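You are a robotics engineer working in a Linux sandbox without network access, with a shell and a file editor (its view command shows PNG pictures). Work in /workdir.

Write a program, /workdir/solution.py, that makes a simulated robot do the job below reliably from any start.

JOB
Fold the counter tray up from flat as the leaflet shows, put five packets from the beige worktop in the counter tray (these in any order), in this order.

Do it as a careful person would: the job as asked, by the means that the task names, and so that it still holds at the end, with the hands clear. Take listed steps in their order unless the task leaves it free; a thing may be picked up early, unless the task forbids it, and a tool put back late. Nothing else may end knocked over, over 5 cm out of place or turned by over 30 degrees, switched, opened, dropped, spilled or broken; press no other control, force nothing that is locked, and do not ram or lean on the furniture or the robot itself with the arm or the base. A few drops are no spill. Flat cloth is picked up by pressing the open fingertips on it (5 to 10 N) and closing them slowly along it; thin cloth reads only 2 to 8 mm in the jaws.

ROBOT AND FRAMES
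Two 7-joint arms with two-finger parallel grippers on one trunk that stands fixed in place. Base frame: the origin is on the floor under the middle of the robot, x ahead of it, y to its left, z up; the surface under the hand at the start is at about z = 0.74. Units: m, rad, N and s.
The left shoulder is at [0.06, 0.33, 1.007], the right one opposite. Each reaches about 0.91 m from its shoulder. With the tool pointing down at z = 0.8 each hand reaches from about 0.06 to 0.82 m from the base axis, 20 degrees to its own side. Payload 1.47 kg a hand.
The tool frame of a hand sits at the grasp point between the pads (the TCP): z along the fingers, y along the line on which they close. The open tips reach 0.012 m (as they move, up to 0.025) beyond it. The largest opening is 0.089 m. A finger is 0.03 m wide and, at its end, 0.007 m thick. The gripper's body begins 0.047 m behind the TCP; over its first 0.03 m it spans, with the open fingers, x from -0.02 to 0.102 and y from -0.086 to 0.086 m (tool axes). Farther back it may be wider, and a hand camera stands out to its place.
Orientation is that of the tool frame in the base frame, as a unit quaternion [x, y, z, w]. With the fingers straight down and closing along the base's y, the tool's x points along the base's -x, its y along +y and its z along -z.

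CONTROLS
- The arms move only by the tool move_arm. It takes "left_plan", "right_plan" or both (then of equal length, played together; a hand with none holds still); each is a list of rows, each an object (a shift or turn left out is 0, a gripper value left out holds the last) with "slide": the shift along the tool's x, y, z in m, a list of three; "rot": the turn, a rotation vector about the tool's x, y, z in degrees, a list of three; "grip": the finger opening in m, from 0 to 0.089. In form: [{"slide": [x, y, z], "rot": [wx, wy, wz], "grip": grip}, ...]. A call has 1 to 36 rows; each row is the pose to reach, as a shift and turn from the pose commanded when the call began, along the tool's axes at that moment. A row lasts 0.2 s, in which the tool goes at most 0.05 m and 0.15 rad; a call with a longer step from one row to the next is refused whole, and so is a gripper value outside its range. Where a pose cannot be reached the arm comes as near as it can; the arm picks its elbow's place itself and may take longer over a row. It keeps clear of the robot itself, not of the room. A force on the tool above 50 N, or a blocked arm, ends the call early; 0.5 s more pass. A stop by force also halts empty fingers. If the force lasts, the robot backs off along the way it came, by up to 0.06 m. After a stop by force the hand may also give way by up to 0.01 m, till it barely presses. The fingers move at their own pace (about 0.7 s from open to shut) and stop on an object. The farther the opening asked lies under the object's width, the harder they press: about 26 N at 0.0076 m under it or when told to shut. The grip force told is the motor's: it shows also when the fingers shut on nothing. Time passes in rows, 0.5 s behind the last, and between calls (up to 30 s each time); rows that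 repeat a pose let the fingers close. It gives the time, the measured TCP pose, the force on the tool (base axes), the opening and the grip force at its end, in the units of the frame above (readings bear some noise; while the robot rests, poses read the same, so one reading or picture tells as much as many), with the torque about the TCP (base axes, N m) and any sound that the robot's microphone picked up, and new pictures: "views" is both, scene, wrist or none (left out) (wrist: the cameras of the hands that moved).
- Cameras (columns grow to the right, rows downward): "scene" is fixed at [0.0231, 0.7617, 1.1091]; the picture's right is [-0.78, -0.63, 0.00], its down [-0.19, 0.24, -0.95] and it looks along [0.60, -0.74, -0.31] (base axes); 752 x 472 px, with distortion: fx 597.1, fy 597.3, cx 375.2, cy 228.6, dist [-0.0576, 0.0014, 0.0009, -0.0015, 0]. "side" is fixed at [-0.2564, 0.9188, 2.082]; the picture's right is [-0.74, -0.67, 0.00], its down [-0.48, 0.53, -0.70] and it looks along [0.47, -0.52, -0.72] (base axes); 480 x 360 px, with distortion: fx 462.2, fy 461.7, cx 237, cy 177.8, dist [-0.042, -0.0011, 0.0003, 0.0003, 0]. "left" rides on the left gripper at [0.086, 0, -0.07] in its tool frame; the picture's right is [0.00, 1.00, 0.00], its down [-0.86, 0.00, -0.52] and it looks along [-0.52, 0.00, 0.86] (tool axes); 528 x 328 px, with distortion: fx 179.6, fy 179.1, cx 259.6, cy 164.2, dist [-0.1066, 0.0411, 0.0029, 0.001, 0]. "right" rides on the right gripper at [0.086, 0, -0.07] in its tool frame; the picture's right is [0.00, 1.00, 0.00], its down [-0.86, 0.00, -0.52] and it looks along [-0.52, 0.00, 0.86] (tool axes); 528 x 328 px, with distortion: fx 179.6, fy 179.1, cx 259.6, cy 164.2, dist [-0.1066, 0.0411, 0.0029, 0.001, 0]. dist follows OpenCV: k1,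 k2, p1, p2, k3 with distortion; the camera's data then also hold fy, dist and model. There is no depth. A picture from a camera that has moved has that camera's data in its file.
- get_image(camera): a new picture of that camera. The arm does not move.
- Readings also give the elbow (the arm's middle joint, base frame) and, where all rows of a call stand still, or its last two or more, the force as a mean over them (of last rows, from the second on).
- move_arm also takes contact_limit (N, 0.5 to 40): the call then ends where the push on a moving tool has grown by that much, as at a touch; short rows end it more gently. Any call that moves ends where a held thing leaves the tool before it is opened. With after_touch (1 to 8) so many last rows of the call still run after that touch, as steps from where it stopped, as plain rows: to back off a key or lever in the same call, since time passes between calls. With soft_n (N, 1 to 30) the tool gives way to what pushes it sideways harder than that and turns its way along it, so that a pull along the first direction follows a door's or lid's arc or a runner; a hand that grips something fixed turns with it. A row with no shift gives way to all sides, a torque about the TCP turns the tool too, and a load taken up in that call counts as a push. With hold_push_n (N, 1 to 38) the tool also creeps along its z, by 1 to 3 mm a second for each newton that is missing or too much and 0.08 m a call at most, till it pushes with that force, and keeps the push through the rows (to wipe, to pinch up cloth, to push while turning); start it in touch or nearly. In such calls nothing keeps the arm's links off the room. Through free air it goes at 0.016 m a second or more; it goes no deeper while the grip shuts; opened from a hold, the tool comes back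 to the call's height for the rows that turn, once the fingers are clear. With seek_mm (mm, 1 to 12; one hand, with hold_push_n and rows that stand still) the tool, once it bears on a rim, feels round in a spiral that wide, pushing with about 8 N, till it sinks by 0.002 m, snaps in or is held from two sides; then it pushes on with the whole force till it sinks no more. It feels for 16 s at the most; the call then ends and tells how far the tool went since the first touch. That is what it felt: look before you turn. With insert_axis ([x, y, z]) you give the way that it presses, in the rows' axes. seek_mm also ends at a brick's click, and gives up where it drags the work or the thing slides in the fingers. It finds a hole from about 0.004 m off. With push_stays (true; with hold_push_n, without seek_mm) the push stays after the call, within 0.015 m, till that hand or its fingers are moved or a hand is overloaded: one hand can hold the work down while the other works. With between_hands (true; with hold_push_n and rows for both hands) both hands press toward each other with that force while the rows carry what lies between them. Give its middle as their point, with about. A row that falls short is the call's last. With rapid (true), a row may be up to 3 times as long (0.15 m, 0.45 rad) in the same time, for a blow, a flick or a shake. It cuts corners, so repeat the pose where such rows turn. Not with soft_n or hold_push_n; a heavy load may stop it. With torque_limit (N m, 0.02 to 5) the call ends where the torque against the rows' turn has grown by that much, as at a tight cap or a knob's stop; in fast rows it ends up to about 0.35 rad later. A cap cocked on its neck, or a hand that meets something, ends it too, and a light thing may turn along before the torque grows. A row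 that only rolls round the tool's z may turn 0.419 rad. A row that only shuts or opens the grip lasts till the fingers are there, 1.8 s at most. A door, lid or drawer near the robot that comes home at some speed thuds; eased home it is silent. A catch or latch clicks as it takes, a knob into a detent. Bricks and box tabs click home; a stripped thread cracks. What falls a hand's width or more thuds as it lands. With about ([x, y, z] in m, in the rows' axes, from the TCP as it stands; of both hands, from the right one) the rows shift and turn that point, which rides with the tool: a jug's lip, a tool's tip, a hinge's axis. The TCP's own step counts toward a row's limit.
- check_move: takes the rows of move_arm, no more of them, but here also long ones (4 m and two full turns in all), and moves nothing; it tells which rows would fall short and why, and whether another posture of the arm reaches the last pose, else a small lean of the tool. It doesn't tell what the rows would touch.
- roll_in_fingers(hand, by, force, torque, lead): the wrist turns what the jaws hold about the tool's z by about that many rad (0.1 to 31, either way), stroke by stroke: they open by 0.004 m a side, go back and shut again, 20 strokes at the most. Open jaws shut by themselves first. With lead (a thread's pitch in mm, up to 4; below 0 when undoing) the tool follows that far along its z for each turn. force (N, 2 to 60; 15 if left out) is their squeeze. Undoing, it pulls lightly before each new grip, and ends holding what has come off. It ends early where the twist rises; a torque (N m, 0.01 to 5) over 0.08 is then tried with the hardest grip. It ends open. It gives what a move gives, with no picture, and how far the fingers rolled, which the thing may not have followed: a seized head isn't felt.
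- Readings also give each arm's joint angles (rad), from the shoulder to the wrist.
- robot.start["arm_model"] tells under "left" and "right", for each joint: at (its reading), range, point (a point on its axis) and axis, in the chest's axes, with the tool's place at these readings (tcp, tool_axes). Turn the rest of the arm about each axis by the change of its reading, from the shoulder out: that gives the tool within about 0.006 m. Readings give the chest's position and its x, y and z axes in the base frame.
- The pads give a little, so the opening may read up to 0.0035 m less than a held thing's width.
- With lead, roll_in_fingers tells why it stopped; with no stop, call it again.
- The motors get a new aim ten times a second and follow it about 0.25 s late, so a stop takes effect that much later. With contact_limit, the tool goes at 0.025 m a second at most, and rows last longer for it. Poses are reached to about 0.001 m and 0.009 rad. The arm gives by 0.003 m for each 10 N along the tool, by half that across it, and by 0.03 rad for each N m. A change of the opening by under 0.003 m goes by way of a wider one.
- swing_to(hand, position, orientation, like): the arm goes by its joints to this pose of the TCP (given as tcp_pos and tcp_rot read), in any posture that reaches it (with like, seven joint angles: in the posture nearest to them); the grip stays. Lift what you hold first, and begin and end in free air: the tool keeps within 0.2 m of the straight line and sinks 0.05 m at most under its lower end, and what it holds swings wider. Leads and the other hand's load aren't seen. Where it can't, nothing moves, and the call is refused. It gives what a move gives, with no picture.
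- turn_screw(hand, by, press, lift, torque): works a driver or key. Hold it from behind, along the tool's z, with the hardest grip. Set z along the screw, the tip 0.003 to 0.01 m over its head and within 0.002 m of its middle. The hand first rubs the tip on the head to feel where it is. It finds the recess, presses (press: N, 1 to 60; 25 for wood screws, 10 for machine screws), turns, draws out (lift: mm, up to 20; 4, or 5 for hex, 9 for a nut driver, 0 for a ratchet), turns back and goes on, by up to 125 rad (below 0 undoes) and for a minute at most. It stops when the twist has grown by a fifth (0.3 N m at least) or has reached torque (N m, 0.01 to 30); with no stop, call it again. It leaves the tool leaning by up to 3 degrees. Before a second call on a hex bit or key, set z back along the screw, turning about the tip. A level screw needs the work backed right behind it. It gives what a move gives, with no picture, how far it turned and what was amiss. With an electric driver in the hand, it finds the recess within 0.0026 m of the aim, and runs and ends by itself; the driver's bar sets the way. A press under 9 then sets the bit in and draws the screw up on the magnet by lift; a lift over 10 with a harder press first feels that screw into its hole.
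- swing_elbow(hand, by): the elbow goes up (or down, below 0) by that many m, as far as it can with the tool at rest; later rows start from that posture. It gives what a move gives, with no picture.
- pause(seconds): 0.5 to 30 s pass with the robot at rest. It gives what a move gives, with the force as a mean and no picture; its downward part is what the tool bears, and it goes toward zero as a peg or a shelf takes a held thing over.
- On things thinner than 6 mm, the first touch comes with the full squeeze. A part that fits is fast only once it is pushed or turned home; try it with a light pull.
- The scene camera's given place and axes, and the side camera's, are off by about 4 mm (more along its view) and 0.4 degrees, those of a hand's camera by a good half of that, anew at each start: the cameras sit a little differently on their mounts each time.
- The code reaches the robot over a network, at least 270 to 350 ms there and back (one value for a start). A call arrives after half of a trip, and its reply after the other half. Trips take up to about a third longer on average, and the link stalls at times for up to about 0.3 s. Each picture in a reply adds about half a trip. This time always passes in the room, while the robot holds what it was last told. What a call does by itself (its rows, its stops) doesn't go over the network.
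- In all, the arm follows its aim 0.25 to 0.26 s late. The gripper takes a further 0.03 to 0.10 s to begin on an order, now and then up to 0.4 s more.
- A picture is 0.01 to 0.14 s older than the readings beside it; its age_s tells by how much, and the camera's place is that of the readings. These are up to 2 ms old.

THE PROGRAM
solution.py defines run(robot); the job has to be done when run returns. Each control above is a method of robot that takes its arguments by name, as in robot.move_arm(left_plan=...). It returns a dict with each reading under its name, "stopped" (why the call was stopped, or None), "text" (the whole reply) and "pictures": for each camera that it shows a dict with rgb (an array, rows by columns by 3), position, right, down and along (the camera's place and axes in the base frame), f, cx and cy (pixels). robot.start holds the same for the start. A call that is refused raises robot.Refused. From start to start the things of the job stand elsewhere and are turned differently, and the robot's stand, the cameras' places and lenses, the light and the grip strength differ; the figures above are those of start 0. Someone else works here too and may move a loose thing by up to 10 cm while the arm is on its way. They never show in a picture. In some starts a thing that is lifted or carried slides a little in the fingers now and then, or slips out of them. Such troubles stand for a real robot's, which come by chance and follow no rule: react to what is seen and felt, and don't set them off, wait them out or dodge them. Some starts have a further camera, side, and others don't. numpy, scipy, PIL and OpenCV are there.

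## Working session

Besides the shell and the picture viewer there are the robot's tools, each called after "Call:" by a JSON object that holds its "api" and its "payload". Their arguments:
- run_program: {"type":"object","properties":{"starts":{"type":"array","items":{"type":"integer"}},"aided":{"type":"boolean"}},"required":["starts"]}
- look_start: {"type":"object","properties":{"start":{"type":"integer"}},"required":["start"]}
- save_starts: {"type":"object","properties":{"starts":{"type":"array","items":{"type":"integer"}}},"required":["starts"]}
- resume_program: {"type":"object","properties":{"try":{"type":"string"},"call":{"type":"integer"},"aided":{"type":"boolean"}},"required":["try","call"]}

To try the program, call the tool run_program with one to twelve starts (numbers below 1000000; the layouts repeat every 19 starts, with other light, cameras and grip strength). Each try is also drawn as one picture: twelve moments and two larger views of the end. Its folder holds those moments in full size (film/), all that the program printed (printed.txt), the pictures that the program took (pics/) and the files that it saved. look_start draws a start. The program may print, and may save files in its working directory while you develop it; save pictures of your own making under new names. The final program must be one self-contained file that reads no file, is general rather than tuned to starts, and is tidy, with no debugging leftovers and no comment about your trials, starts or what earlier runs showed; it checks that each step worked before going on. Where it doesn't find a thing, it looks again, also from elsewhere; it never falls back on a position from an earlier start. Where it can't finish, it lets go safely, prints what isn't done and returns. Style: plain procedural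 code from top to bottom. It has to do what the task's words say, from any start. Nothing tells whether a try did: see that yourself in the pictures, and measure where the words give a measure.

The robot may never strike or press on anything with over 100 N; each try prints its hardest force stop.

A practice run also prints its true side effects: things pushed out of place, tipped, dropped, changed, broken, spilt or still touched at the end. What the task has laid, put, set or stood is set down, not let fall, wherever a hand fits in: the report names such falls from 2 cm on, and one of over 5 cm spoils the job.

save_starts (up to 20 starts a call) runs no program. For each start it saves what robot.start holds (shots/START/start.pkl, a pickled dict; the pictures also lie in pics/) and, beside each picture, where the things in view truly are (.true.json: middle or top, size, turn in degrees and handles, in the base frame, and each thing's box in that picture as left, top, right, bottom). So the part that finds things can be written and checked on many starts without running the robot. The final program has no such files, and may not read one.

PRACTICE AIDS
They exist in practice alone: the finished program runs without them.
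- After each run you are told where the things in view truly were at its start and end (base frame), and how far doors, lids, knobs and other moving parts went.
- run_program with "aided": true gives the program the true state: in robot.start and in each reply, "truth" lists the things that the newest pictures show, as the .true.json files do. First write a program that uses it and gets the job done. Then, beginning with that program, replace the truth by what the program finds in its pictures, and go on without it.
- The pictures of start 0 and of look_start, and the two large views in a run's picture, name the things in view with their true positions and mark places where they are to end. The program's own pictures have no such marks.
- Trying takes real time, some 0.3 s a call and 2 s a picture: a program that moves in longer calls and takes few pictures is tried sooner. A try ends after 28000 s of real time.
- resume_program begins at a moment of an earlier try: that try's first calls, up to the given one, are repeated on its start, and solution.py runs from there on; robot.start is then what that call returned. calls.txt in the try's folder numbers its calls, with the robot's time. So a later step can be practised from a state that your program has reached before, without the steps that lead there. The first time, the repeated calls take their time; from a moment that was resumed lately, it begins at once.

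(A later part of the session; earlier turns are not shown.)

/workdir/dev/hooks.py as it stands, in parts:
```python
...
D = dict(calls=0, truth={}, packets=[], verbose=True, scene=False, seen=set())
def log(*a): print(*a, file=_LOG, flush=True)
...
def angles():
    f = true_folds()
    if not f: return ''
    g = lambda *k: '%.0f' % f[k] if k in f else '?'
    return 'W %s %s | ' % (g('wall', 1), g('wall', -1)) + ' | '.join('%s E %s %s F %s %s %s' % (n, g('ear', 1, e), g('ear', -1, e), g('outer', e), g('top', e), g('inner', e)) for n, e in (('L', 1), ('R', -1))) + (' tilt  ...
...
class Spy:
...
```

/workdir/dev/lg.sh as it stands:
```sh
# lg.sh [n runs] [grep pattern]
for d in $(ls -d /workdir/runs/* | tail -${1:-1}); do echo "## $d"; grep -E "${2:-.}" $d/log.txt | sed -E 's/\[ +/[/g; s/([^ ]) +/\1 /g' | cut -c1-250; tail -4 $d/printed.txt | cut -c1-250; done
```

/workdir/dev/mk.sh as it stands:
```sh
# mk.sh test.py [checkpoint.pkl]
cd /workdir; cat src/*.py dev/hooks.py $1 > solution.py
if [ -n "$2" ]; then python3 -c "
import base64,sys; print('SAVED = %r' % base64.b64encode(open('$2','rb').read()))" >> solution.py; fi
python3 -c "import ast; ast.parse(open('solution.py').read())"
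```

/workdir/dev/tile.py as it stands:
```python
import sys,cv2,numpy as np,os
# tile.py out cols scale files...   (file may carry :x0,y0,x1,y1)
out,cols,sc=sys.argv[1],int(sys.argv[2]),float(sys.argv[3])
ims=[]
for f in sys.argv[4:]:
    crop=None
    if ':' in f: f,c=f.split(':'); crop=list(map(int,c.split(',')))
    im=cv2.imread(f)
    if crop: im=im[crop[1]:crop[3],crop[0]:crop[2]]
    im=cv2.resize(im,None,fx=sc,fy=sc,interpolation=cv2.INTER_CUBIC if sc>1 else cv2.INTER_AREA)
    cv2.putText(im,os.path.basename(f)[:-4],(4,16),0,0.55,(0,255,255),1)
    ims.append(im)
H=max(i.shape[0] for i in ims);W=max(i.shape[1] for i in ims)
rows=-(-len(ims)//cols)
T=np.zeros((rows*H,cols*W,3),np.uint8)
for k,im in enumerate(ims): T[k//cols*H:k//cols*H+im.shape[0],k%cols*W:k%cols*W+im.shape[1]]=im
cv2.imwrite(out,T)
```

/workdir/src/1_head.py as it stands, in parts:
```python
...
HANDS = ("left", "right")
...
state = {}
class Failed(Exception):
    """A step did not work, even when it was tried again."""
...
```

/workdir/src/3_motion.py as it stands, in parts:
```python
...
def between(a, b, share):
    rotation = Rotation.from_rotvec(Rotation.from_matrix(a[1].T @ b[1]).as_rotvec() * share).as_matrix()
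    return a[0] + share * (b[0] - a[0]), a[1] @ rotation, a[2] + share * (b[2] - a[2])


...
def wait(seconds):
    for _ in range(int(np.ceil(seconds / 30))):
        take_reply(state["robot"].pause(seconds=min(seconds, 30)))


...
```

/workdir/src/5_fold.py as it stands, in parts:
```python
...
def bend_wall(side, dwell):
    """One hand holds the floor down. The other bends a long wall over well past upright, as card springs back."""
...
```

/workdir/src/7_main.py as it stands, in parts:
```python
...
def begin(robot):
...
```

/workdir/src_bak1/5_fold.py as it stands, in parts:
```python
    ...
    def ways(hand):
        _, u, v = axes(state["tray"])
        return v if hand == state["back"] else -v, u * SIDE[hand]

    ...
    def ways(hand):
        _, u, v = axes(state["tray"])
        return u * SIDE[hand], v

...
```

View /workdir/tmp/a.png

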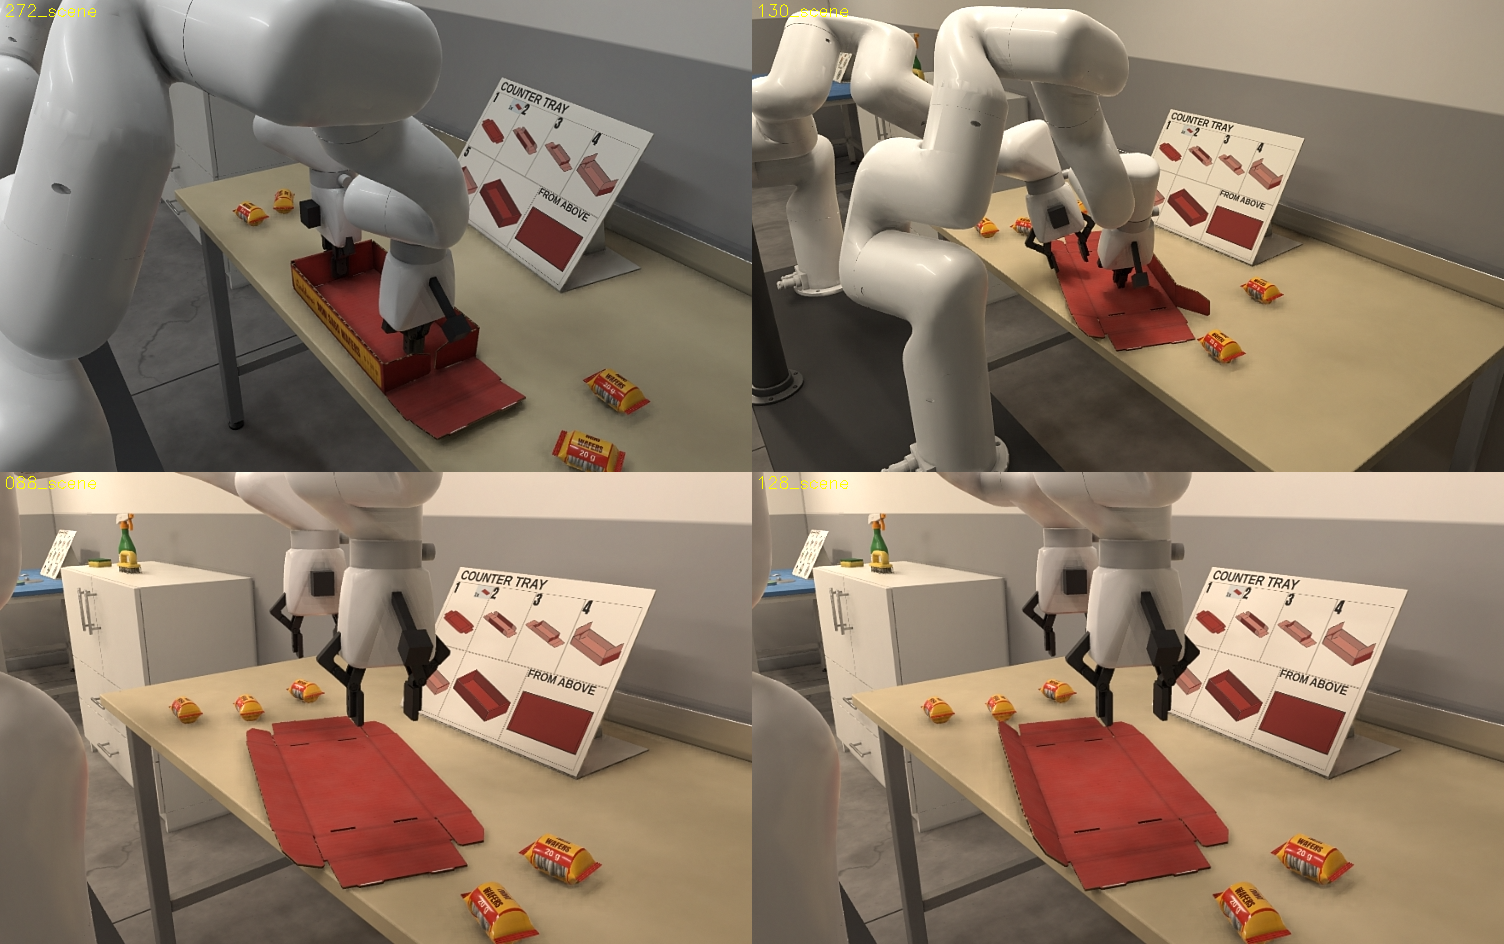

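```bash
cd /workdir && cat > dev/t.py <<'E'
def run(robot):
    begin(robot)
    _g = Spy.__getattr__
    def getattr_(s, n):
        f = _g(s, n)
        def g(**kw):
            r = f(**kw)
            if n in ('move_arm', 'pause'):
                log('    J', D['calls'], *['%s %s el %s F %s' % (h[0], np.round(np.degrees(r[h + '_joint angles']), 1), np.round(np.array(r[h + '_elbow']) * 1000).astype(int), np.round(r[h + '_contact_force']).astype(int)) for h in HANDS])
                if r['stopped']: log(r['text'][:1500])
            return r
        return g
    Spy.__getattr__ = getattr_
    log(robot.start['arm_model']['right']['range'] if 'arm_model' in robot.start else 'no model')
    try: bend_wall(-1, 1)
    except Failed as e: log('FAILED', e); state['robot'].get_image(camera='scene')
E
sh dev/mk.sh dev/t.py runs/064_start4/cp_93.pkl
```

```text
(no output)
```

Call:
{"api": "resume_program", "payload": {"try": "064_start4", "call": 93, "aided": true}}

```text
start 4: the program ran to its end; ended at 230 s after 12 calls; force stops 1, the hardest at 50 N; side effects: counter tray is still touched; counter tray back is still touched; picture: runs/065_start4/film.png
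truly, at the start (base frame, m): counter tray middle [0.581, -0.022, 0.741], turned 68.0 degrees; packet middle [0.441, 0.365, 0.76], turned -97.0 degrees; counter tray inside top [0.577, -0.02, 0.743], turned 68.0 degrees; packet middle [0.719, -0.268, 0.76], turned -93.0 degrees; packet middle [0.7, 0.298, 0.76], turned -86.0 degrees; packet middle [0.51, -0.358, 0.76], turned -98.0 degrees; packet middle [0.509, 0.263, 0.76], turned -64.0 degrees; counter tray left back ear middle [0.417, -0.154, 0.741], turned to 0.0 degrees (shut 90.0, open 0.0); counter tray right back ear middle [0.555, 0.187, 0.741], turned to 0.0 degrees (shut 90.0, open 0.0); counter tray left outer wall middle [0.513, -0.189, 0.741], turned to 0.0 degrees (shut 90.0, open 0.0); counter tray left wall top middle [0.502, -0.216, 0.741], turned to 0.0 degrees (shut 90.0, open 0.0); counter tray left inner wall middle [0.491, -0.244, 0.741], turned to 0.0 degrees (shut 90.0, open 0.0); counter tray back wall middle [0.485, 0.017, 0.741], turned to 0.0 degrees (shut 90.0, open 0.0); counter tray left front ear middle [0.606, -0.231, 0.741], turned to 0.0 degrees (shut 90.0, open 0.0); counter tray right wall top middle [0.659, 0.173, 0.741], turned to 0.0 degrees (shut 90.0, open 0.0); counter tray right inner wall middle [0.67, 0.2, 0.741], turned to 0.0 degrees (shut 90.0, open 0.0)
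truly, at the end (base frame, m): counter tray middle [0.547, -0.023, 0.744], turned 68.0 degrees; packet middle [0.526, 0.309, 0.76], turned -63.0 degrees; counter tray inside top [0.543, -0.021, 0.745], turned 68.0 degrees; packet middle [0.696, 0.342, 0.76], turned -84.0 degrees; packet middle [0.441, 0.365, 0.76], turned -97.0 degrees; packet middle [0.51, -0.358, 0.76], turned -98.0 degrees; packet middle [0.719, -0.268, 0.76], turned -93.0 degrees; counter tray back wall middle [0.453, 0.015, 0.757], turned to 23.3 degrees (shut 90.0, open 0.0); counter tray front wall middle [0.617, -0.051, 0.768], turned to 94.1 degrees (shut 90.0, open 0.0); counter tray left outer wall middle [0.48, -0.19, 0.744], turned to 0.2 degrees (shut 90.0, open 0.0); counter tray left front ear middle [0.571, -0.223, 0.768], turned to -38.5 degrees (shut 90.0, open 0.0); counter tray right back ear middle [0.523, 0.185, 0.756], turned to -0.0 degrees (shut 90.0, open 0.0); counter tray left wall top middle [0.469, -0.217, 0.744], turned to -0.0 degrees (shut 90.0, open 0.0); counter tray left back ear middle [0.386, -0.157, 0.756], turned to -0.0 degrees (shut 90.0, open 0.0); counter tray right outer wall middle [0.614, 0.144, 0.744], turned to 0.1 degrees (shut 90.0, open 0.0); counter tray left inner wall middle [0.458, -0.245, 0.744], turned to -0.0 degrees (shut 90.0, open 0.0)
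truly, parts that move: counter tray left back ear turns from 90 (shut) to 0 (open) degrees: 0 at the start, 0 to 0 on the way, -0 at the end; counter tray right back ear turns from 90 (shut) to 0 (open) degrees: 0 at the start, 0 to 0 on the way, -0 at the end; counter tray left outer wall turns from 90 (shut) to 0 (open) degrees: 0 at the start, 0 to 0.2 on the way, 0.2 at the end; counter tray left wall top turns from 90 (shut) to 0 (open) degrees: 0 at the start, 0 to 0 on the way, -0 at the end; counter tray left inner wall turns from 90 (shut) to 0 (open) degrees: 0 at the start, 0 to 0 on the way, -0 at the end; counter tray back wall turns from 90 (shut) to 0 (open) degrees: 0 at the start, 0 to 39.8 on the way, 23.3 at the end; counter tray left front ear turns from 90 (shut) to 0 (open) degrees: 0 at the start, -68.5 to 0 on the way, -38.5 at the end; counter tray right wall top turns from 90 (shut) to 0 (open) degrees: 0 at the start, 0 to 0 on the way, 0 at the end
```

```bash
cd /workdir && sh dev/lg.sh 1 | cut -c1-250
```

```text
## /workdir/runs/065_start4
[[-3.05433, 3.05433], [-2.02458, 2.05949], [-3.05433, 3.05433], [-0.05236, 3.15905], [-3.05433, 3.05433], [-1.65806, 3.10669], [-3.05433, 3.05433]]
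    J 95 l [73.8 50.2 -76.6 94.1 50. 77.3 60.6] el [175 121 1186] F [0 -1 0] r [28.9 14.8 -1.8 125. 34.1 28.2 108.5] el [173 -270 1275] F [1 0 1]
  confirmed err [1.4 0.5 0.1] share 0.88 sd [0.5 0.3 0.2]
    J 97 l [73.8 50.2 -76.5 94. 50. 77.3 60.6] el [174 123 1184] F [0 0 0] r [26. 23.8 2.6 124.5 42.7 20.2 99.2] el [207 -255 1252] F [0 0 0]
   97 lower:2 r e[-0.7 0. -1. ] f[0 0 0] g0.0/22 
    J 98 l [73.8 50.2 -76.5 94. 50. 77.3 60.6] el [174 123 1184] F [1 0 0] r [25.9 25. 2.8 124. 42.8 20.5 98.8] el [214 -252 1250] F [4 -1 21]
   98 hold_tray:9 r e[4.3 9.3 15.7] f[1 4 21] g0.0/22 
    J 99 l [73.8 50.2 -76.5 94. 50. 77.3 60.6] el [174 123 1184] F [-1 0 0] r [26. 25. 2.7 124. 42.8 20.4 98.9] el [214 -252 1250] F [3 -2 23]
   99 hold_tray:10 r e[4.3 9.2 15.6] f[-1 4 23] g0.0/22 
  confirmed err [0.9 1.4 0.1] share 0.90 sd [0.5 0.4 0.2]
    J 101 l [119.3 50.3 -84.2 131. 67.6 48.9 64.2] el [-6 104 1189] F [0 0 1] r [26.1 25.1 2.5 123.9 42.5 20.6 99.2] el [214 -250 1250] F [2 -2 27]
    J 102 l [113.5 53. -74.2 130.8 76.3 43.9 59.6] el [9 89 1172] F [1 -1 0] r [26. 25. 2.7 124. 42.8 20.4 98.9] el [211 -255 1250] F [2 -2 25]
   102 lower:2 l e[1.1 -0. 1.1] f[0 1 0] g55.5/0 | r e f[-1 3 25] g0.0/22 
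    J 103 l [113.1 53.1 -73.5 130.8 77. 43.5 59.2] el [14 84 1170] F [0 0 0] r [26. 25. 2.7 124. 42.8 20.4 98.9] el [211 -255 1250] F [4 -3 25]
   103 bend_wall:15 l e[1.1 -0.3 1.1] f[0 0 0] g55.5/0 | r e f[-1 4 25] g0.0/22 
      STOP 104 stopped in row 13 (right hand): the force on the tool passed its limit at 50 N (the readings are from after the stop); the command
    J 104 l [109.1 50.2 -73.9 128.6 76.4 45.7 56.1] el [32 94 1186] F [0 2 -1] r [26.1 24.8 2.4 124. 42.6 20.3 99.3] el [212 -251 1250] F [0 -1 4]
time: 229.3
left_tcp_pos: [0.4589, 0.0343, 0.7906]
left_tcp_rot: [0.815, 0.567, 0.04, 0.115]
left_contact_force: [-0.4, 2.0, -1.1]
left_torque: [0.02, -0.03, -0.07]
left_finger_gap: 0.0558
left_gripper_force: 0.4
left_joint angles: [1.904, 0.876, -1.29, 2.244, 1.333, 0.798, 0.979]
left_elbow: [0.0315, 0.094, 1.1855]
right_tcp_pos: [0.5279, -0.0622, 0.7731]
right_tcp_rot: [-0.564, 0.804, 0.111, 0.151]
right_contact_force: [0.4, -0.9, 3.6]
right_torque: [-0.05, -0.04, -0.01]
right_finger_gap: 0.0
right_gripper_force: 22.0
right_joint angles: [0.456, 0.433, 0.042, 2.164, 0.744, 0.354, 1.733]
right_elbow: [0.2118, -0.251, 1.2504]
left joints allow a turn about the tool's z of: [5.76, -2.094]
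chest position: [-0.0001, -0.0002, 1.0069]
chest axes: [[1.0, 0.0, 0.0002], [0.0, 1.0, 0.0], [-0.0002, 0.0, 1.0]]
stops so far: 1, the hardest at 50 N
stopped in row 13 (right hand): the force on the tool passed its limit at 50 N (the readings are from after the stop); the commanded pose is now the measured one
   104 bend_wall:17 l e[-2.6 -74.9 -0.4] f[2 -1 -1] g55.8/0 | r e f[-1 1 4] g0.0/22 
FAILED stopped in row 13 (right hand): the force on the tool passed its limit at 50 N (the readings are from after the stop); the commanded pose is now the measured one
```

```bash
cd /workdir && cat >> dev/hooks.py <<'E'
def joint_log():
    _g = Spy.__getattr__
    def getattr_(s, n):
        f = _g(s, n)
        def g(**kw):
            r = f(**kw)
            if n in ('move_arm', 'pause'):
                log('    J', D['calls'], *['%s %s p %s F %s' % (h[0], np.round(np.degrees(r[h + '_joint angles']), 1), np.round(np.array(r[h + '_tcp_pos']) * 1000, 1), np.round(r[h + '_contact_force']).astype(int)) for h in HANDS])
            return r
        return g
    Spy.__getattr__ = getattr_
E
cat > dev/t.py <<'E'
def run(robot):
    begin(robot)
    joint_log()
    global move
    m = move
    def split(ways, step=0.04, **o):
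        if len(list(ways.values())[0]) == 24:
            for i in range(14):
                m({h: w[i:i + 1] for h, w in ways.items()}, step, **o)
                state['robot'].get_image(camera='scene'); log('   ', angles(), D['truth']['counter tray']['centre'])
            raise Failed('done')
        return m(ways, step, **o)
    move = split
    try: bend_wall(-1, 1)
    except Failed as e: log('FAILED', e); state['robot'].get_image(camera='scene')
E
sh dev/mk.sh dev/t.py runs/064_start4/cp_93.pkl
```

```text
(no output)
```

Call:
{"api": "resume_program", "payload": {"try": "064_start4", "call": 93, "aided": true}}

```text
start 4: the program ran to its end; ended at 240 s after 24 calls; force stops 1, the hardest at 50 N; side effects: counter tray is still touched; picture: runs/066_start4/film.png
truly, at the start (base frame, m): counter tray middle [0.581, -0.022, 0.741], turned 68.0 degrees; packet middle [0.441, 0.365, 0.76], turned -97.0 degrees; counter tray inside top [0.577, -0.02, 0.743], turned 68.0 degrees; packet middle [0.719, -0.268, 0.76], turned -93.0 degrees; packet middle [0.7, 0.298, 0.76], turned -86.0 degrees; packet middle [0.51, -0.358, 0.76], turned -98.0 degrees; packet middle [0.509, 0.263, 0.76], turned -64.0 degrees; counter tray left back ear middle [0.417, -0.154, 0.741], turned to 0.0 degrees (shut 90.0, open 0.0); counter tray right back ear middle [0.555, 0.187, 0.741], turned to 0.0 degrees (shut 90.0, open 0.0); counter tray left outer wall middle [0.513, -0.189, 0.741], turned to 0.0 degrees (shut 90.0, open 0.0); counter tray left wall top middle [0.502, -0.216, 0.741], turned to 0.0 degrees (shut 90.0, open 0.0); counter tray left inner wall middle [0.491, -0.244, 0.741], turned to 0.0 degrees (shut 90.0, open 0.0);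 counter tray back wall middle [0.485, 0.017, 0.741], turned to 0.0 degrees (shut 90.0, open 0.0); counter tray left front ear middle [0.606, -0.231, 0.741], turned to 0.0 degrees (shut 90.0, open 0.0); counter tray right wall top middle [0.659, 0.173, 0.741], turned to 0.0 degrees (shut 90.0, open 0.0); counter tray right inner wall middle [0.67, 0.2, 0.741], turned to 0.0 degrees (shut 90.0, open 0.0)
truly, at the end (base frame, m): counter tray middle [0.549, -0.024, 0.741], turned 67.0 degrees; packet middle [0.526, 0.309, 0.76], turned -63.0 degrees; counter tray inside top [0.546, -0.023, 0.743], turned 67.0 degrees; packet middle [0.696, 0.342, 0.76], turned -84.0 degrees; packet middle [0.441, 0.365, 0.76], turned -97.0 degrees; packet middle [0.51, -0.358, 0.76], turned -98.0 degrees; packet middle [0.719, -0.268, 0.76], turned -93.0 degrees; counter tray back wall middle [0.455, 0.015, 0.75], turned to 17.8 degrees (shut 90.0, open 0.0); counter tray front wall middle [0.618, -0.053, 0.768], turned to 94.0 degrees (shut 90.0, open 0.0); counter tray left outer wall middle [0.48, -0.19, 0.742], turned to 0.1 degrees (shut 90.0, open 0.0); counter tray left front ear middle [0.569, -0.225, 0.768], turned to -38.4 degrees (shut 90.0, open 0.0); counter tray left wall top middle [0.468, -0.218, 0.742], turned to 0.0 degrees (shut 90.0, open 0.0); counter tray left back ear middle [0.385, -0.155, 0.749], turned to -0.0 degrees (shut 90.0, open 0.0); counter tray right back ear middle [0.528, 0.185, 0.749], turned to -0.0 degrees (shut 90.0, open 0.0); counter tray right outer wall middle [0.619, 0.142, 0.742], turned to 0.2 degrees (shut 90.0, open 0.0); counter tray left inner wall middle [0.457, -0.245, 0.742], turned to -0.0 degrees (shut 90.0, open 0.0)
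truly, parts that move: counter tray left back ear turns from 90 (shut) to 0 (open) degrees: 0 at the start, 0 to 0 on the way, -0 at the end; counter tray right back ear turns from 90 (shut) to 0 (open) degrees: 0 at the start, 0 to 0 on the way, -0 at the end; counter tray left outer wall turns from 90 (shut) to 0 (open) degrees: 0 at the start, 0 to 0.1 on the way, 0.1 at the end; counter tray left wall top turns from 90 (shut) to 0 (open) degrees: 0 at the start, 0 to 0 on the way, 0 at the end; counter tray left inner wall turns from 90 (shut) to 0 (open) degrees: 0 at the start, 0 to 0 on the way, -0 at the end; counter tray back wall turns from 90 (shut) to 0 (open) degrees: 0 at the start, 0 to 38.8 on the way, 17.8 at the end; counter tray left front ear turns from 90 (shut) to 0 (open) degrees: 0 at the start, -38.5 to 0 on the way, -38.4 at the end; counter tray right wall top turns from 90 (shut) to 0 (open) degrees: 0 at the start, 0 to 0 on the way, 0 at the end
```

```bash
cd /workdir && sh dev/lg.sh 1 'J|W |STOP|FAIL' | cut -c1-250
```

```text
## /workdir/runs/066_start4
    J 95 l [73.8 50.2 -76.6 94. 50. 77.3 60.7] p [597.8 139.5 909.8] F [-1 0 0] r [29. 14.7 -1.8 125.2 33.9 27.7 108.5] p [527.1 -60.5 845.5] F [0 0 0]
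    J 97 l [73.8 50.2 -76.5 94. 50. 77.3 60.7] p [597.8 139.4 909.9] F [1 0 0] r [26. 23.8 2.8 124.7 42.7 19.6 99.1] p [527.7 -61.6 778.1] F [0 1 0]
    J 98 l [73.8 50.2 -76.5 94. 50. 77.3 60.7] p [597.6 139.4 910. ] F [1 0 0] r [26. 24.9 2.7 124.1 42.5 20.5 99.3] p [524. -61. 770.7] F [4 -1 22]
    J 99 l [73.8 50.2 -76.5 94. 50. 77.3 60.7] p [597.5 139.4 910.1] F [0 0 0] r [26.2 24.9 2.6 124.1 42.4 20.6 99.5] p [524. -61. 770.6] F [1 -2 27]
    J 101 l [120. 50.6 -84.5 131.3 67.7 48.9 64.9] p [441. 35.6 837. ] F [0 -1 0] r [26.1 24.9 2.6 124.1 42.4 20.5 99.4] p [524. -61. 770.6] F [1 -3 26]
    J 102 l [114.3 53.2 -74.4 131.2 76.6 43.9 60.2] p [440.3 36.3 781. ] F [0 0 0] r [26.2 24.9 2.6 124.1 42.4 20.6 99.5] p [524. -60.9 770.6] F [1 -2 26]
    J 103 l [113.7 53.4 -73.6 131. 77.2 43.5 59.7] p [441.2 36.7 777. ] F [0 0 0] r [26.2 24.9 2.6 124.1 42.4 20.5 99.4] p [524. -60.9 770.6] F [1 -3 27]
    J 104 l [112.3 53.7 -73.3 129.6 76.4 44.3 60.2] p [446.2 33.8 777.2] F [-5 2 0] r [26.2 24.9 2.6 124.1 42.4 20.5 99.4] p [524. -60.9 770.6] F [2 -3 26]
    W 94 15 | L E -38 -0 F 0 0 -0 | R E -38 -0 F 0 -0 -0 [0.538, -0.019, 0.741]
    J 106 l [112.2 53.5 -73.8 129.2 75.3 44.9 60.7] p [447.6 33.3 781.1] F [-7 2 1] r [26.1 25. 2.6 124.1 42.4 20.5 99.4] p [524. -60.9 770.6] F [1 -3 27]
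    W 94 19 | L E -38 -0 F 0 0 -0 | R E -38 -0 F 0 -0 -0 [0.538, -0.019, 0.741]
    J 108 l [111.4 52.5 -74. 129.2 76.1 44.8 59. ] p [451.7 34. 785. ] F [-6 4 0] r [26.1 25. 2.7 124. 42.6 20.3 99.2] p [525.6 -61.1 770.5] F [4 -1 26]
    W 94 24 | L E -38 -0 F 0 0 -0 | R E -38 -0 F 0 -0 -0 [0.54, -0.02, 0.741]
    J 110 l [110.6 51.3 -74.2 129. 76.4 45.4 57.7] p [454.2 33.5 788.8] F [-9 4 0] r [26.1 25. 2.7 124. 42.6 20.3 99.2] p [525.6 -61.1 770.5] F [3 -2 25]
    W 94 29 | L E -38 -0 F 0 0 -0 | R E -38 -0 F 0 -0 -0 [0.54, -0.02, 0.741]
    J 112 l [109.7 50.4 -74.3 128.9 77. 45.7 56.1] p [457.2 33.2 791.5] F [-10 5 1] r [26.1 25.1 2.7 124. 42.6 20.2 99.2] p [525.9 -61.1 770.5] F [3 -2 27]
    W 94 33 | L E -38 -0 F 0 0 -0 | R E -38 -0 F 0 -0 -0 [0.541, -0.02, 0.741]
    J 114 l [108.7 49.4 -74.4 128.5 77.3 46.3 55. ] p [460.9 32.6 795.6] F [-11 4 2] r [26.1 25.1 2.7 124. 42.6 20.1 99.2] p [526.1 -61.2 770.4] F [5 -2 25]
    W 94 39 | L E -38 -0 F 0 0 -0 | R E -38 -0 F 0 -0 -0 [0.541, -0.02, 0.741]
      STOP 116 stopped in row 2 (right hand): the force on the tool passed its limit at 50 N (the readings are from after the stop); the commande
    J 116 l [107.5 48.9 -74.2 127.8 76.8 47. 54.5] p [464.7 32.9 796.8] F [0 0 0] r [26.1 24.9 2.6 124.2 42.7 19.9 99.2] p [527.2 -62.3 771. ] F [0 0 1]
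FAILED stopped in row 2 (right hand): the force on the tool passed its limit at 50 N (the readings are from after the stop); the commanded pose is now the measured one
```

```bash
cd /workdir && cat > dev/t.py <<'E'
def run(robot):
    begin(robot)
    joint_log()
    global move
    m = move
    def split(ways, step=0.04, **o):
        if len(list(ways.values())[0]) == 24:
            h = list(ways)[0]; w = ways[h]
            m({h: w[:6]}, step, **o)
            for _ in range(3): wait(1)
            for t in np.linspace(0, 1, 7)[1:]:
                m({h: [between(w[5], w[6], t)]}, step, **o)
                state['robot'].get_image(camera='scene'); log('   ', angles(), D['truth']['counter tray']['centre'], state['reply']['right_torque'])
            for t in np.linspace(0, 1, 7)[1:]:
                m({h: [between(w[6], w[7], t)]}, step, **o)
                state['robot'].get_image(camera='scene'); log('   ', angles(), D['truth']['counter tray']['centre'], state['reply']['right_torque'])
            raise Failed('done')
        return m(ways, step, **o)
    move = split
    try: bend_wall(-1, 1)
    except Failed as e: log('FAILED', e); state['robot'].get_image(camera='scene'); state['robot'].get_image(camera='right'); state['robot'].get_image(camera='left')
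E
sh dev/mk.sh dev/t.py runs/064_start4/cp_93.pkl
```

```text
(no output)
```

Call:
{"api": "resume_program", "payload": {"try": "064_start4", "call": 93, "aided": true}}

```text
start 4: the program ran to its end; ended at 231 s after 14 calls; force stops 1, the hardest at 50 N; side effects: counter tray is still touched; counter tray back is still touched; picture: runs/067_start4/film.png
truly, at the start (base frame, m): counter tray middle [0.581, -0.022, 0.741], turned 68.0 degrees; packet middle [0.441, 0.365, 0.76], turned -97.0 degrees; counter tray inside top [0.577, -0.02, 0.743], turned 68.0 degrees; packet middle [0.719, -0.268, 0.76], turned -93.0 degrees; packet middle [0.7, 0.298, 0.76], turned -86.0 degrees; packet middle [0.51, -0.358, 0.76], turned -98.0 degrees; packet middle [0.509, 0.263, 0.76], turned -64.0 degrees; counter tray left back ear middle [0.417, -0.154, 0.741], turned to 0.0 degrees (shut 90.0, open 0.0); counter tray right back ear middle [0.555, 0.187, 0.741], turned to 0.0 degrees (shut 90.0, open 0.0); counter tray left outer wall middle [0.513, -0.189, 0.741], turned to 0.0 degrees (shut 90.0, open 0.0); counter tray left wall top middle [0.502, -0.216, 0.741], turned to 0.0 degrees (shut 90.0, open 0.0); counter tray left inner wall middle [0.491, -0.244, 0.741], turned to 0.0 degrees (shut 90.0, open 0.0); counter tray back wall middle [0.485, 0.017, 0.741], turned to 0.0 degrees (shut 90.0, open 0.0); counter tray left front ear middle [0.606, -0.231, 0.741], turned to 0.0 degrees (shut 90.0, open 0.0); counter tray right wall top middle [0.659, 0.173, 0.741], turned to 0.0 degrees (shut 90.0, open 0.0); counter tray right inner wall middle [0.67, 0.2, 0.741], turned to 0.0 degrees (shut 90.0, open 0.0)
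truly, at the end (base frame, m): counter tray middle [0.543, -0.022, 0.743], turned 68.0 degrees; packet middle [0.526, 0.309, 0.76], turned -63.0 degrees; counter tray inside top [0.539, -0.02, 0.744], turned 68.0 degrees; packet middle [0.696, 0.342, 0.76], turned -84.0 degrees; packet middle [0.441, 0.365, 0.76], turned -97.0 degrees; packet middle [0.51, -0.358, 0.76], turned -98.0 degrees; packet middle [0.719, -0.268, 0.76], turned -93.0 degrees; counter tray back wall middle [0.449, 0.016, 0.755], turned to 22.7 degrees (shut 90.0, open 0.0); counter tray front wall middle [0.613, -0.049, 0.768], turned to 94.2 degrees (shut 90.0, open 0.0); counter tray left outer wall middle [0.476, -0.189, 0.743], turned to 0.2 degrees (shut 90.0, open 0.0); counter tray left front ear middle [0.567, -0.222, 0.768], turned to -38.4 degrees (shut 90.0, open 0.0); counter tray right back ear middle [0.519, 0.186, 0.754], turned to -0.0 degrees (shut 90.0, open 0.0); counter tray left wall top middle [0.465, -0.217, 0.743], turned to -0.0 degrees (shut 90.0, open 0.0); counter tray left back ear middle [0.382, -0.156, 0.754], turned to -0.0 degrees (shut 90.0, open 0.0); counter tray right outer wall middle [0.61, 0.145, 0.743], turned to 0.2 degrees (shut 90.0, open 0.0); counter tray left inner wall middle [0.454, -0.244, 0.743], turned to -0.0 degrees (shut 90.0, open 0.0)
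truly, parts that move: counter tray left back ear turns from 90 (shut) to 0 (open) degrees: 0 at the start, 0 to 0 on the way, -0 at the end; counter tray right back ear turns from 90 (shut) to 0 (open) degrees: 0 at the start, 0 to 0 on the way, -0 at the end; counter tray left outer wall turns from 90 (shut) to 0 (open) degrees: 0 at the start, 0 to 0.2 on the way, 0.2 at the end; counter tray left wall top turns from 90 (shut) to 0 (open) degrees: 0 at the start, 0 to 0 on the way, -0 at the end; counter tray left inner wall turns from 90 (shut) to 0 (open) degrees: 0 at the start, 0 to 0 on the way, -0 at the end; counter tray back wall turns from 90 (shut) to 0 (open) degrees: 0 at the start, 0 to 22.7 on the way, 22.7 at the end; counter tray left front ear turns from 90 (shut) to 0 (open) degrees: 0 at the start, -38.5 to 0 on the way, -38.4 at the end; counter tray right wall top turns from 90 (shut) to 0 (open) degrees: 0 at the start, 0 to 0 on the way, 0 at the end
```

```bash
cd /workdir && sh dev/lg.sh 1 'J|W |STOP|FAIL' | cut -c1-250 | tail -n +8; ls runs/067*/pics | tail -8
```

```text
    J 103 l [113.6 52.8 -73.5 131.2 76.7 43.1 59.1] p [440.8 37.8 777.6] F [0 0 0] r [26.2 24.9 2.6 124.2 42.4 20.8 99.6] p [522.8 -60.8 770.6] F [-1 -4 26]
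      STOP 104 stopped in row 11 (right hand): the force on the tool passed its limit at 50 N (the readings are from after the stop); the command
    J 104 l [110.6 51.4 -74.4 129.3 76.8 45.5 56.7] p [454.9 34.8 788.5] F [0 2 -1] r [26.2 24.8 2.3 124. 42.3 20.6 99.7] p [526.5 -62. 772.3] F [1 -1 2]
FAILED stopped in row 11 (right hand): the force on the tool passed its limit at 50 N (the readings are from after the stop); the commanded pose is now the measured one
127_left.json
127_left.png
133_scene.json
133_scene.png
134_right.json
134_right.png
135_left.json
135_left.png
```

```bash
cd /workdir && python3 dev/tile.py tmp/a.png 2 1.3 runs/067_start4/pics/133_scene.png runs/067_start4/pics/134_right.png runs/067_start4/pics/135_left.png $(ls runs/067_start4/film/* | tail -1); ls runs/067_start4/film
```

```text
00_204s.png
01_204s.png
02_216s.png
03_216s.png
04_216s.png
05_229s.png
06_229s.png
07_229s.png
08_229s.png
09_229s.png
10_231s.png
11_231s.png
```

View /workdir/tmp/a.png

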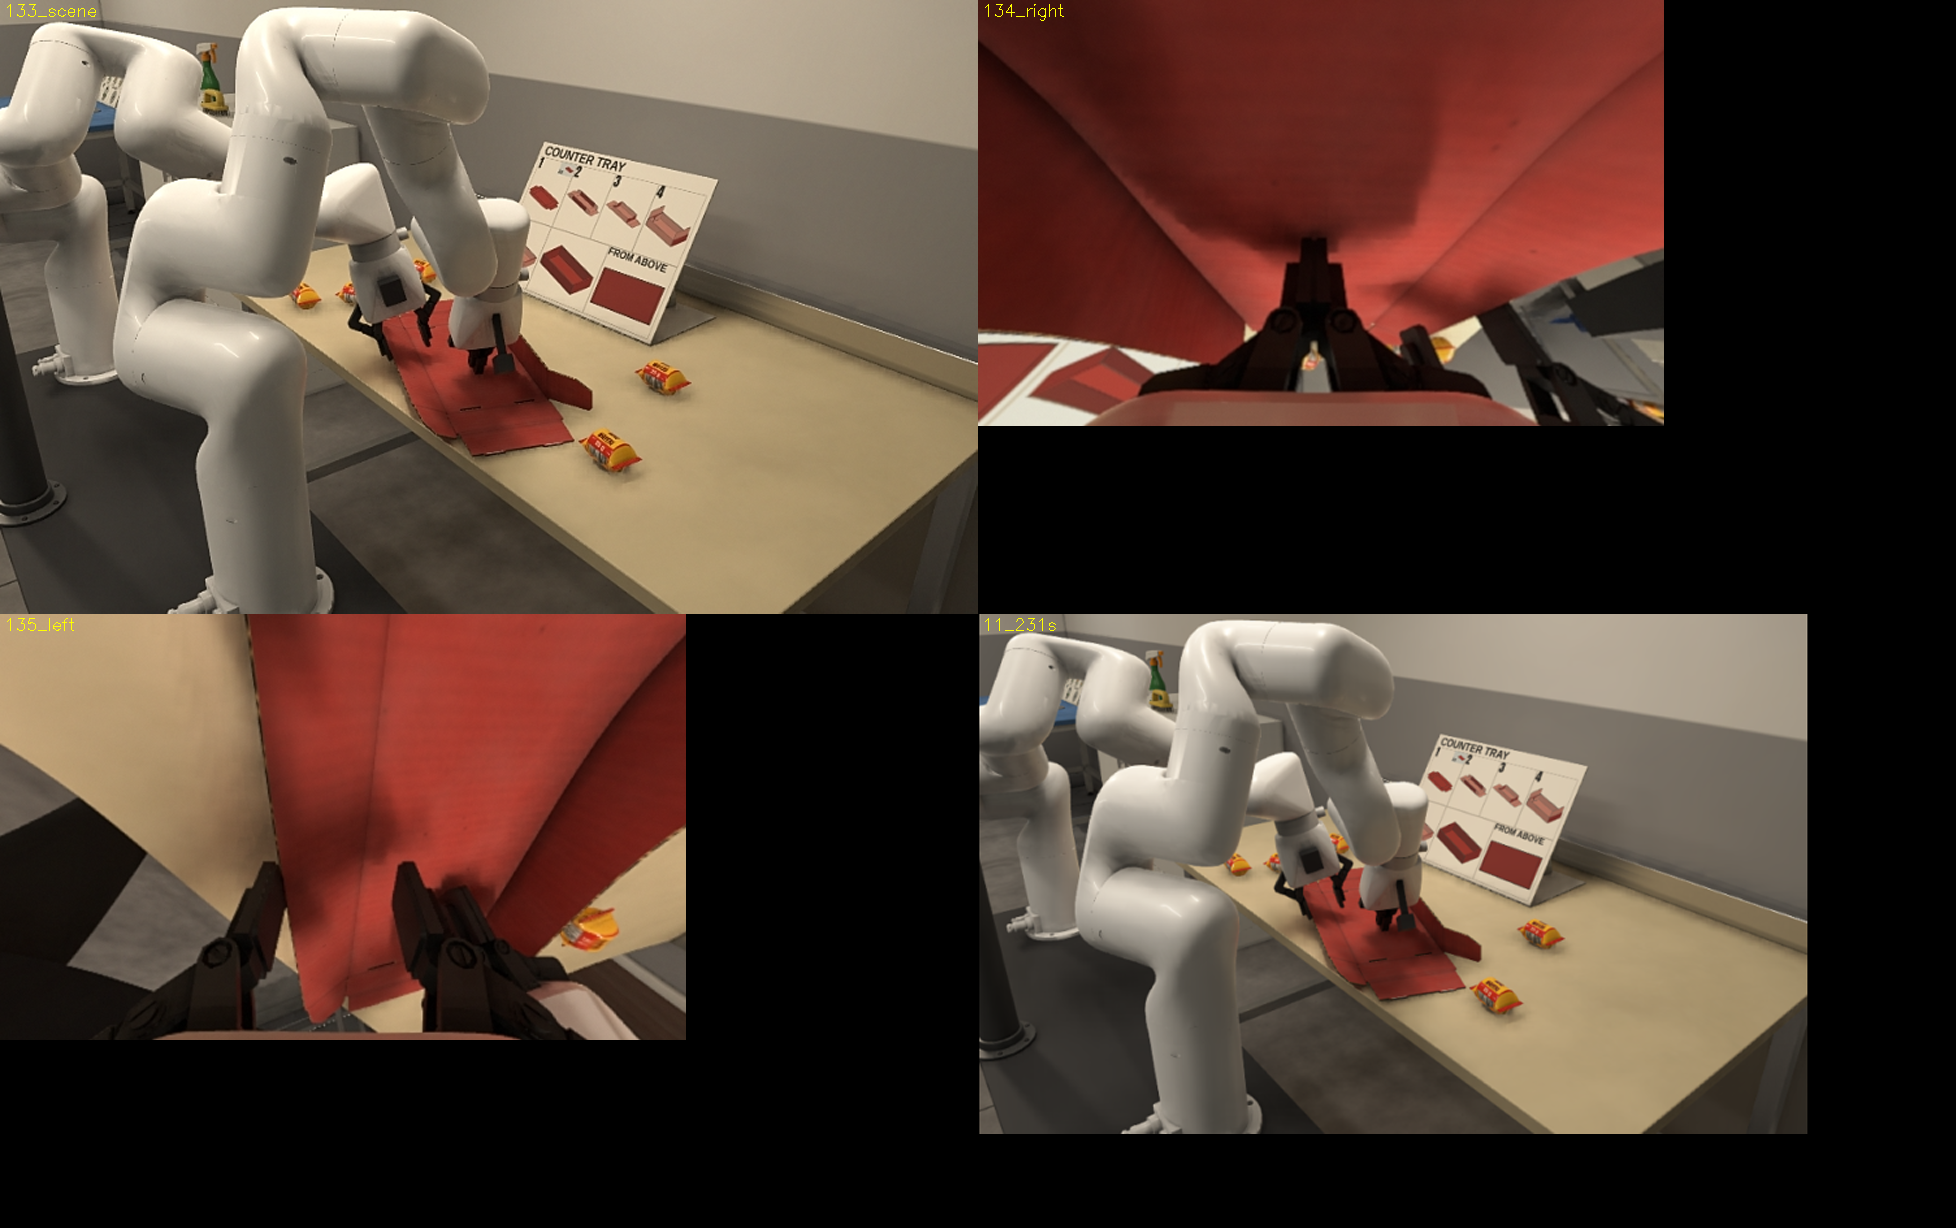

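```bash
cd /workdir && cat > dev/t.py <<'E'
def run(robot):
    begin(robot)
    joint_log()
    global move
    m = move
    def split(ways, step=0.04, **o):
        if o.get('push_stays'): o.pop('push_stays')
        if len(list(ways.values())[0]) == 24:
            h = list(ways)[0]; w = ways[h]
            for i in range(0, 16, 4):
                m({h: w[i:i + 4]}, step, **o)
                state['robot'].get_image(camera='scene'); log('   ', angles(), D['truth']['counter tray']['centre'], state['reply']['right_torque'])
            raise Failed('done')
        return m(ways, step, **o)
    move = split
    try: bend_wall(-1, 1)
    except Failed as e: log('FAILED', e)
E
sh dev/mk.sh dev/t.py runs/064_start4/cp_93.pkl
```

```text
(no output)
```

Call:
{"api": "resume_program", "payload": {"try": "064_start4", "call": 93, "aided": true}}

```text
start 4: the program ran to its end; ended at 231 s after 13 calls; force stops 1, the hardest at 50 N; side effects: counter tray is still touched; counter tray back is still touched; picture: runs/068_start4/film.png
truly, at the start (base frame, m): counter tray middle [0.581, -0.022, 0.741], turned 68.0 degrees; packet middle [0.441, 0.365, 0.76], turned -97.0 degrees; counter tray inside top [0.577, -0.02, 0.743], turned 68.0 degrees; packet middle [0.719, -0.268, 0.76], turned -93.0 degrees; packet middle [0.7, 0.298, 0.76], turned -86.0 degrees; packet middle [0.51, -0.358, 0.76], turned -98.0 degrees; packet middle [0.509, 0.263, 0.76], turned -64.0 degrees; counter tray left back ear middle [0.417, -0.154, 0.741], turned to 0.0 degrees (shut 90.0, open 0.0); counter tray right back ear middle [0.555, 0.187, 0.741], turned to 0.0 degrees (shut 90.0, open 0.0); counter tray left outer wall middle [0.513, -0.189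, 0.741], turned to 0.0 degrees (shut 90.0, open 0.0); counter tray left wall top middle [0.502, -0.216, 0.741], turned to 0.0 degrees (shut 90.0, open 0.0); counter tray left inner wall middle [0.491, -0.244, 0.741], turned to 0.0 degrees (shut 90.0, open 0.0); counter tray back wall middle [0.485, 0.017, 0.741], turned to 0.0 degrees (shut 90.0, open 0.0); counter tray left front ear middle [0.606, -0.231, 0.741], turned to 0.0 degrees (shut 90.0, open 0.0); counter tray right wall top middle [0.659, 0.173, 0.741], turned to 0.0 degrees (shut 90.0, open 0.0); counter tray right inner wall middle [0.67, 0.2, 0.741], turned to 0.0 degrees (shut 90.0, open 0.0)
truly, at the end (base frame, m): counter tray middle [0.546, -0.022, 0.744], turned 68.0 degrees; packet middle [0.526, 0.309, 0.76], turned -63.0 degrees; counter tray inside top [0.542, -0.021, 0.745], turned 68.0 degrees; packet middle [0.696, 0.342, 0.76], turned -84.0 degrees; packet middle [0.441, 0.365, 0.76], turned -97.0 degrees; packet middle [0.51, -0.358, 0.76], turned -98.0 degrees; packet middle [0.719, -0.268, 0.76], turned -93.0 degrees; counter tray back wall middle [0.453, 0.016, 0.757], turned to 23.9 degrees (shut 90.0, open 0.0); counter tray front wall middle [0.616, -0.051, 0.768], turned to 94.1 degrees (shut 90.0, open 0.0); counter tray left outer wall middle [0.478, -0.189, 0.744], turned to 0.1 degrees (shut 90.0, open 0.0); counter tray left front ear middle [0.568, -0.223, 0.768], turned to -38.5 degrees (shut 90.0, open 0.0); counter tray right back ear middle [0.524, 0.186, 0.757], turned to -0.0 degrees (shut 90.0, open 0.0); counter tray left wall top middle [0.466, -0.216, 0.744], turned to -0.0 degrees (shut 90.0, open 0.0); counter tray left back ear middle [0.384, -0.155, 0.757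], turned to -0.0 degrees (shut 90.0, open 0.0); counter tray right outer wall middle [0.615, 0.144, 0.744], turned to 0.2 degrees (shut 90.0, open 0.0); counter tray left inner wall middle [0.455, -0.244, 0.744], turned to -0.0 degrees (shut 90.0, open 0.0)
truly, parts that move: counter tray left back ear turns from 90 (shut) to 0 (open) degrees: 0 at the start, 0 to 0 on the way, -0 at the end; counter tray right back ear turns from 90 (shut) to 0 (open) degrees: 0 at the start, 0 to 0 on the way, -0 at the end; counter tray left outer wall turns from 90 (shut) to 0 (open) degrees: 0 at the start, 0 to 0.1 on the way, 0.1 at the end; counter tray left wall top turns from 90 (shut) to 0 (open) degrees: 0 at the start, 0 to 0 on the way, -0 at the end; counter tray left inner wall turns from 90 (shut) to 0 (open) degrees: 0 at the start, 0 to 0 on the way, -0 at the end; counter tray back wall turns from 90 (shut) to 0 (open) degrees: 0 at the start, 0 to 28.5 on the way, 23.9 at the end; counter tray left front ear turns from 90 (shut) to 0 (open) degrees: 0 at the start, -38.5 to 0 on the way, -38.5 at the end; counter tray right wall top turns from 90 (shut) to 0 (open) degrees: 0 at the start, 0 to 0 on the way, 0 at the end
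```

```bash
cd /workdir && sh dev/lg.sh 1 'J|W |STOP|FAIL' | cut -c1-250 | tail -n +4
```

```text
    J 98 l [73.9 50.2 -76.6 94.1 50. 77.3 60.7] p [597.3 139.5 910.2] F [1 0 0] r [25.6 24.9 3.2 124.2 43.2 20.3 98.3] p [524.1 -60.8 770.7] F [4 -1 22]
    J 99 l [73.9 50.2 -76.6 94.1 50. 77.3 60.7] p [597.3 139.5 910.2] F [0 0 0] r [25.7 25. 3. 124.1 42.9 20.5 98.7] p [524.2 -60.8 770.6] F [2 -2 25]
    J 101 l [119.5 50.5 -84.3 131.2 67.7 48.9 64.4] p [442.5 36.5 836.1] F [0 -1 0] r [25.7 24.9 3. 124.1 43. 20.5 98.6] p [524.1 -60.8 770.6] F [2 -3 24]
    J 102 l [113.9 53.1 -74.4 131.1 76.5 44. 59.7] p [441.8 37.6 781.3] F [0 0 0] r [25.7 24.9 3. 124.1 42.9 20.5 98.7] p [524.1 -60.7 770.6] F [2 -2 24]
    J 103 l [113.5 53.3 -73.6 131. 77.1 43.5 59.4] p [441.7 37.3 777.4] F [0 0 0] r [25.7 25. 3. 124.1 42.9 20.5 98.7] p [524.1 -60.7 770.6] F [2 -3 25]
    J 104 l [110.3 51.1 -74.1 129. 76.5 45.4 57.1] p [455. 34.3 788.3] F [-8 3 0] r [25.6 25. 3.1 124. 43.1 20.3 98.4] p [525.3 -60.8 770.6] F [3 -3 25]
    W 94 28 | L E -38 -0 F 0 0 -0 | R E -38 -0 F 0 -0 -0 [0.541, -0.02, 0.741] [-0.19, -0.07, 0.0]
      STOP 106 stopped in row 4 (right hand): the force on the tool passed its limit at 50 N (the readings are from after the stop); the commande
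    J 106 l [109.1 49.8 -74.1 128.9 76.9 45.6 55. ] p [458.9 35.1 791.6] F [-2 2 -2] r [25.7 24.6 2.9 124.1 42.9 20.3 98.6] p [527.1 -61.8 773.1] F [0 -2 5]
FAILED stopped in row 4 (right hand): the force on the tool passed its limit at 50 N (the readings are from after the stop); the commanded pose is now the measured one
```

```bash
cd /workdir && cat > dev/t.py <<'E'
def run(robot):
    begin(robot)
    joint_log()
    global move, tips_at
    m = move
    _t = tips_at
    tips_at = lambda p, r, opening=0.006: _t(p, r, opening)
    def split(ways, step=0.04, **o):
        if len(list(ways.values())[0]) == 24:
            h = list(ways)[0]; w = ways[h]
            for i in range(0, 16, 4):
                m({h: w[i:i + 4]}, step, **o)
                state['robot'].get_image(camera='scene'); log('   ', angles(), D['truth']['counter tray']['centre'], state['reply']['right_torque'])
            raise Failed('done')
        return m(ways, step, **o)
    move = split
    try: bend_wall(-1, 1)
    except Failed as e: log('FAILED', e)
E
sh dev/mk.sh dev/t.py runs/064_start4/cp_93.pkl
```

```text
(no output)
```

Call:
{"api": "resume_program", "payload": {"try": "064_start4", "call": 93, "aided": true}}

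```text
start 4: the program ran to its end; ended at 229 s after 11 calls; force stops 1, the hardest at 50 N; side effects: counter tray is still touched; counter tray back is still touched; picture: runs/069_start4/film.png
truly, at the start (base frame, m): counter tray middle [0.581, -0.022, 0.741], turned 68.0 degrees; packet middle [0.441, 0.365, 0.76], turned -97.0 degrees; counter tray inside top [0.577, -0.02, 0.743], turned 68.0 degrees; packet middle [0.719, -0.268, 0.76], turned -93.0 degrees; packet middle [0.7, 0.298, 0.76], turned -86.0 degrees; packet middle [0.51, -0.358, 0.76], turned -98.0 degrees; packet middle [0.509, 0.263, 0.76], turned -64.0 degrees; counter tray left back ear middle [0.417, -0.154, 0.741], turned to 0.0 degrees (shut 90.0, open 0.0); counter tray right back ear middle [0.555, 0.187, 0.741], turned to 0.0 degrees (shut 90.0, open 0.0); counter tray left outer wall middle [0.513, -0.189, 0.741], turned to 0.0 degrees (shut 90.0, open 0.0); counter tray left wall top middle [0.502, -0.216, 0.741], turned to 0.0 degrees (shut 90.0, open 0.0); counter tray left inner wall middle [0.491, -0.244, 0.741], turned to 0.0 degrees (shut 90.0, open 0.0); counter tray back wall middle [0.485, 0.017, 0.741], turned to 0.0 degrees (shut 90.0, open 0.0); counter tray left front ear middle [0.606, -0.231, 0.741], turned to 0.0 degrees (shut 90.0, open 0.0); counter tray right wall top middle [0.659, 0.173, 0.741], turned to 0.0 degrees (shut 90.0, open 0.0); counter tray right inner wall middle [0.67, 0.2, 0.741], turned to 0.0 degrees (shut 90.0, open 0.0)
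truly, at the end (base frame, m): counter tray middle [0.544, -0.022, 0.742], turned 69.0 degrees; packet middle [0.526, 0.309, 0.76], turned -63.0 degrees; counter tray inside top [0.54, -0.02, 0.744], turned 69.0 degrees; packet middle [0.696, 0.342, 0.76], turned -84.0 degrees; packet middle [0.441, 0.365, 0.76], turned -97.0 degrees; packet middle [0.51, -0.358, 0.76], turned -98.0 degrees; packet middle [0.719, -0.268, 0.76], turned -93.0 degrees; counter tray back wall middle [0.45, 0.015, 0.753], turned to 21.0 degrees (shut 90.0, open 0.0); counter tray front wall middle [0.614, -0.049, 0.768], turned to 94.2 degrees (shut 90.0, open 0.0); counter tray left outer wall middle [0.479, -0.189, 0.742], turned to 0.2 degrees (shut 90.0, open 0.0); counter tray left front ear middle [0.569, -0.221, 0.768], turned to -38.5 degrees (shut 90.0, open 0.0); counter tray right back ear middle [0.518, 0.186, 0.752], turned to -0.0 degrees (shut 90.0, open 0.0); counter tray left wall top middle [0.468, -0.217, 0.742], turned to -0.0 degrees (shut 90.0, open 0.0); counter tray left back ear middle [0.384, -0.157, 0.752], turned to -0.0 degrees (shut 90.0, open 0.0); counter tray right outer wall middle [0.609, 0.146, 0.742], turned to 0.1 degrees (shut 90.0, open 0.0); counter tray left inner wall middle [0.457, -0.244, 0.742], turned to -0.0 degrees (shut 90.0, open 0.0)
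truly, parts that move: counter tray left back ear turns from 90 (shut) to 0 (open) degrees: 0 at the start, 0 to 0 on the way, -0 at the end; counter tray right back ear turns from 90 (shut) to 0 (open) degrees: 0 at the start, 0 to 0 on the way, -0 at the end; counter tray left outer wall turns from 90 (shut) to 0 (open) degrees: 0 at the start, 0 to 0.2 on the way, 0.2 at the end; counter tray left wall top turns from 90 (shut) to 0 (open) degrees: 0 at the start, 0 to 0 on the way, -0 at the end; counter tray left inner wall turns from 90 (shut) to 0 (open) degrees: 0 at the start, 0 to 0 on the way, -0 at the end; counter tray back wall turns from 90 (shut) to 0 (open) degrees: 0 at the start, 0 to 21 on the way, 21 at the end; counter tray left front ear turns from 90 (shut) to 0 (open) degrees: 0 at the start, -38.5 to 0 on the way, -38.5 at the end; counter tray right wall top turns from 90 (shut) to 0 (open) degrees: 0 at the start, 0 to 0 on the way, 0 at the end
```

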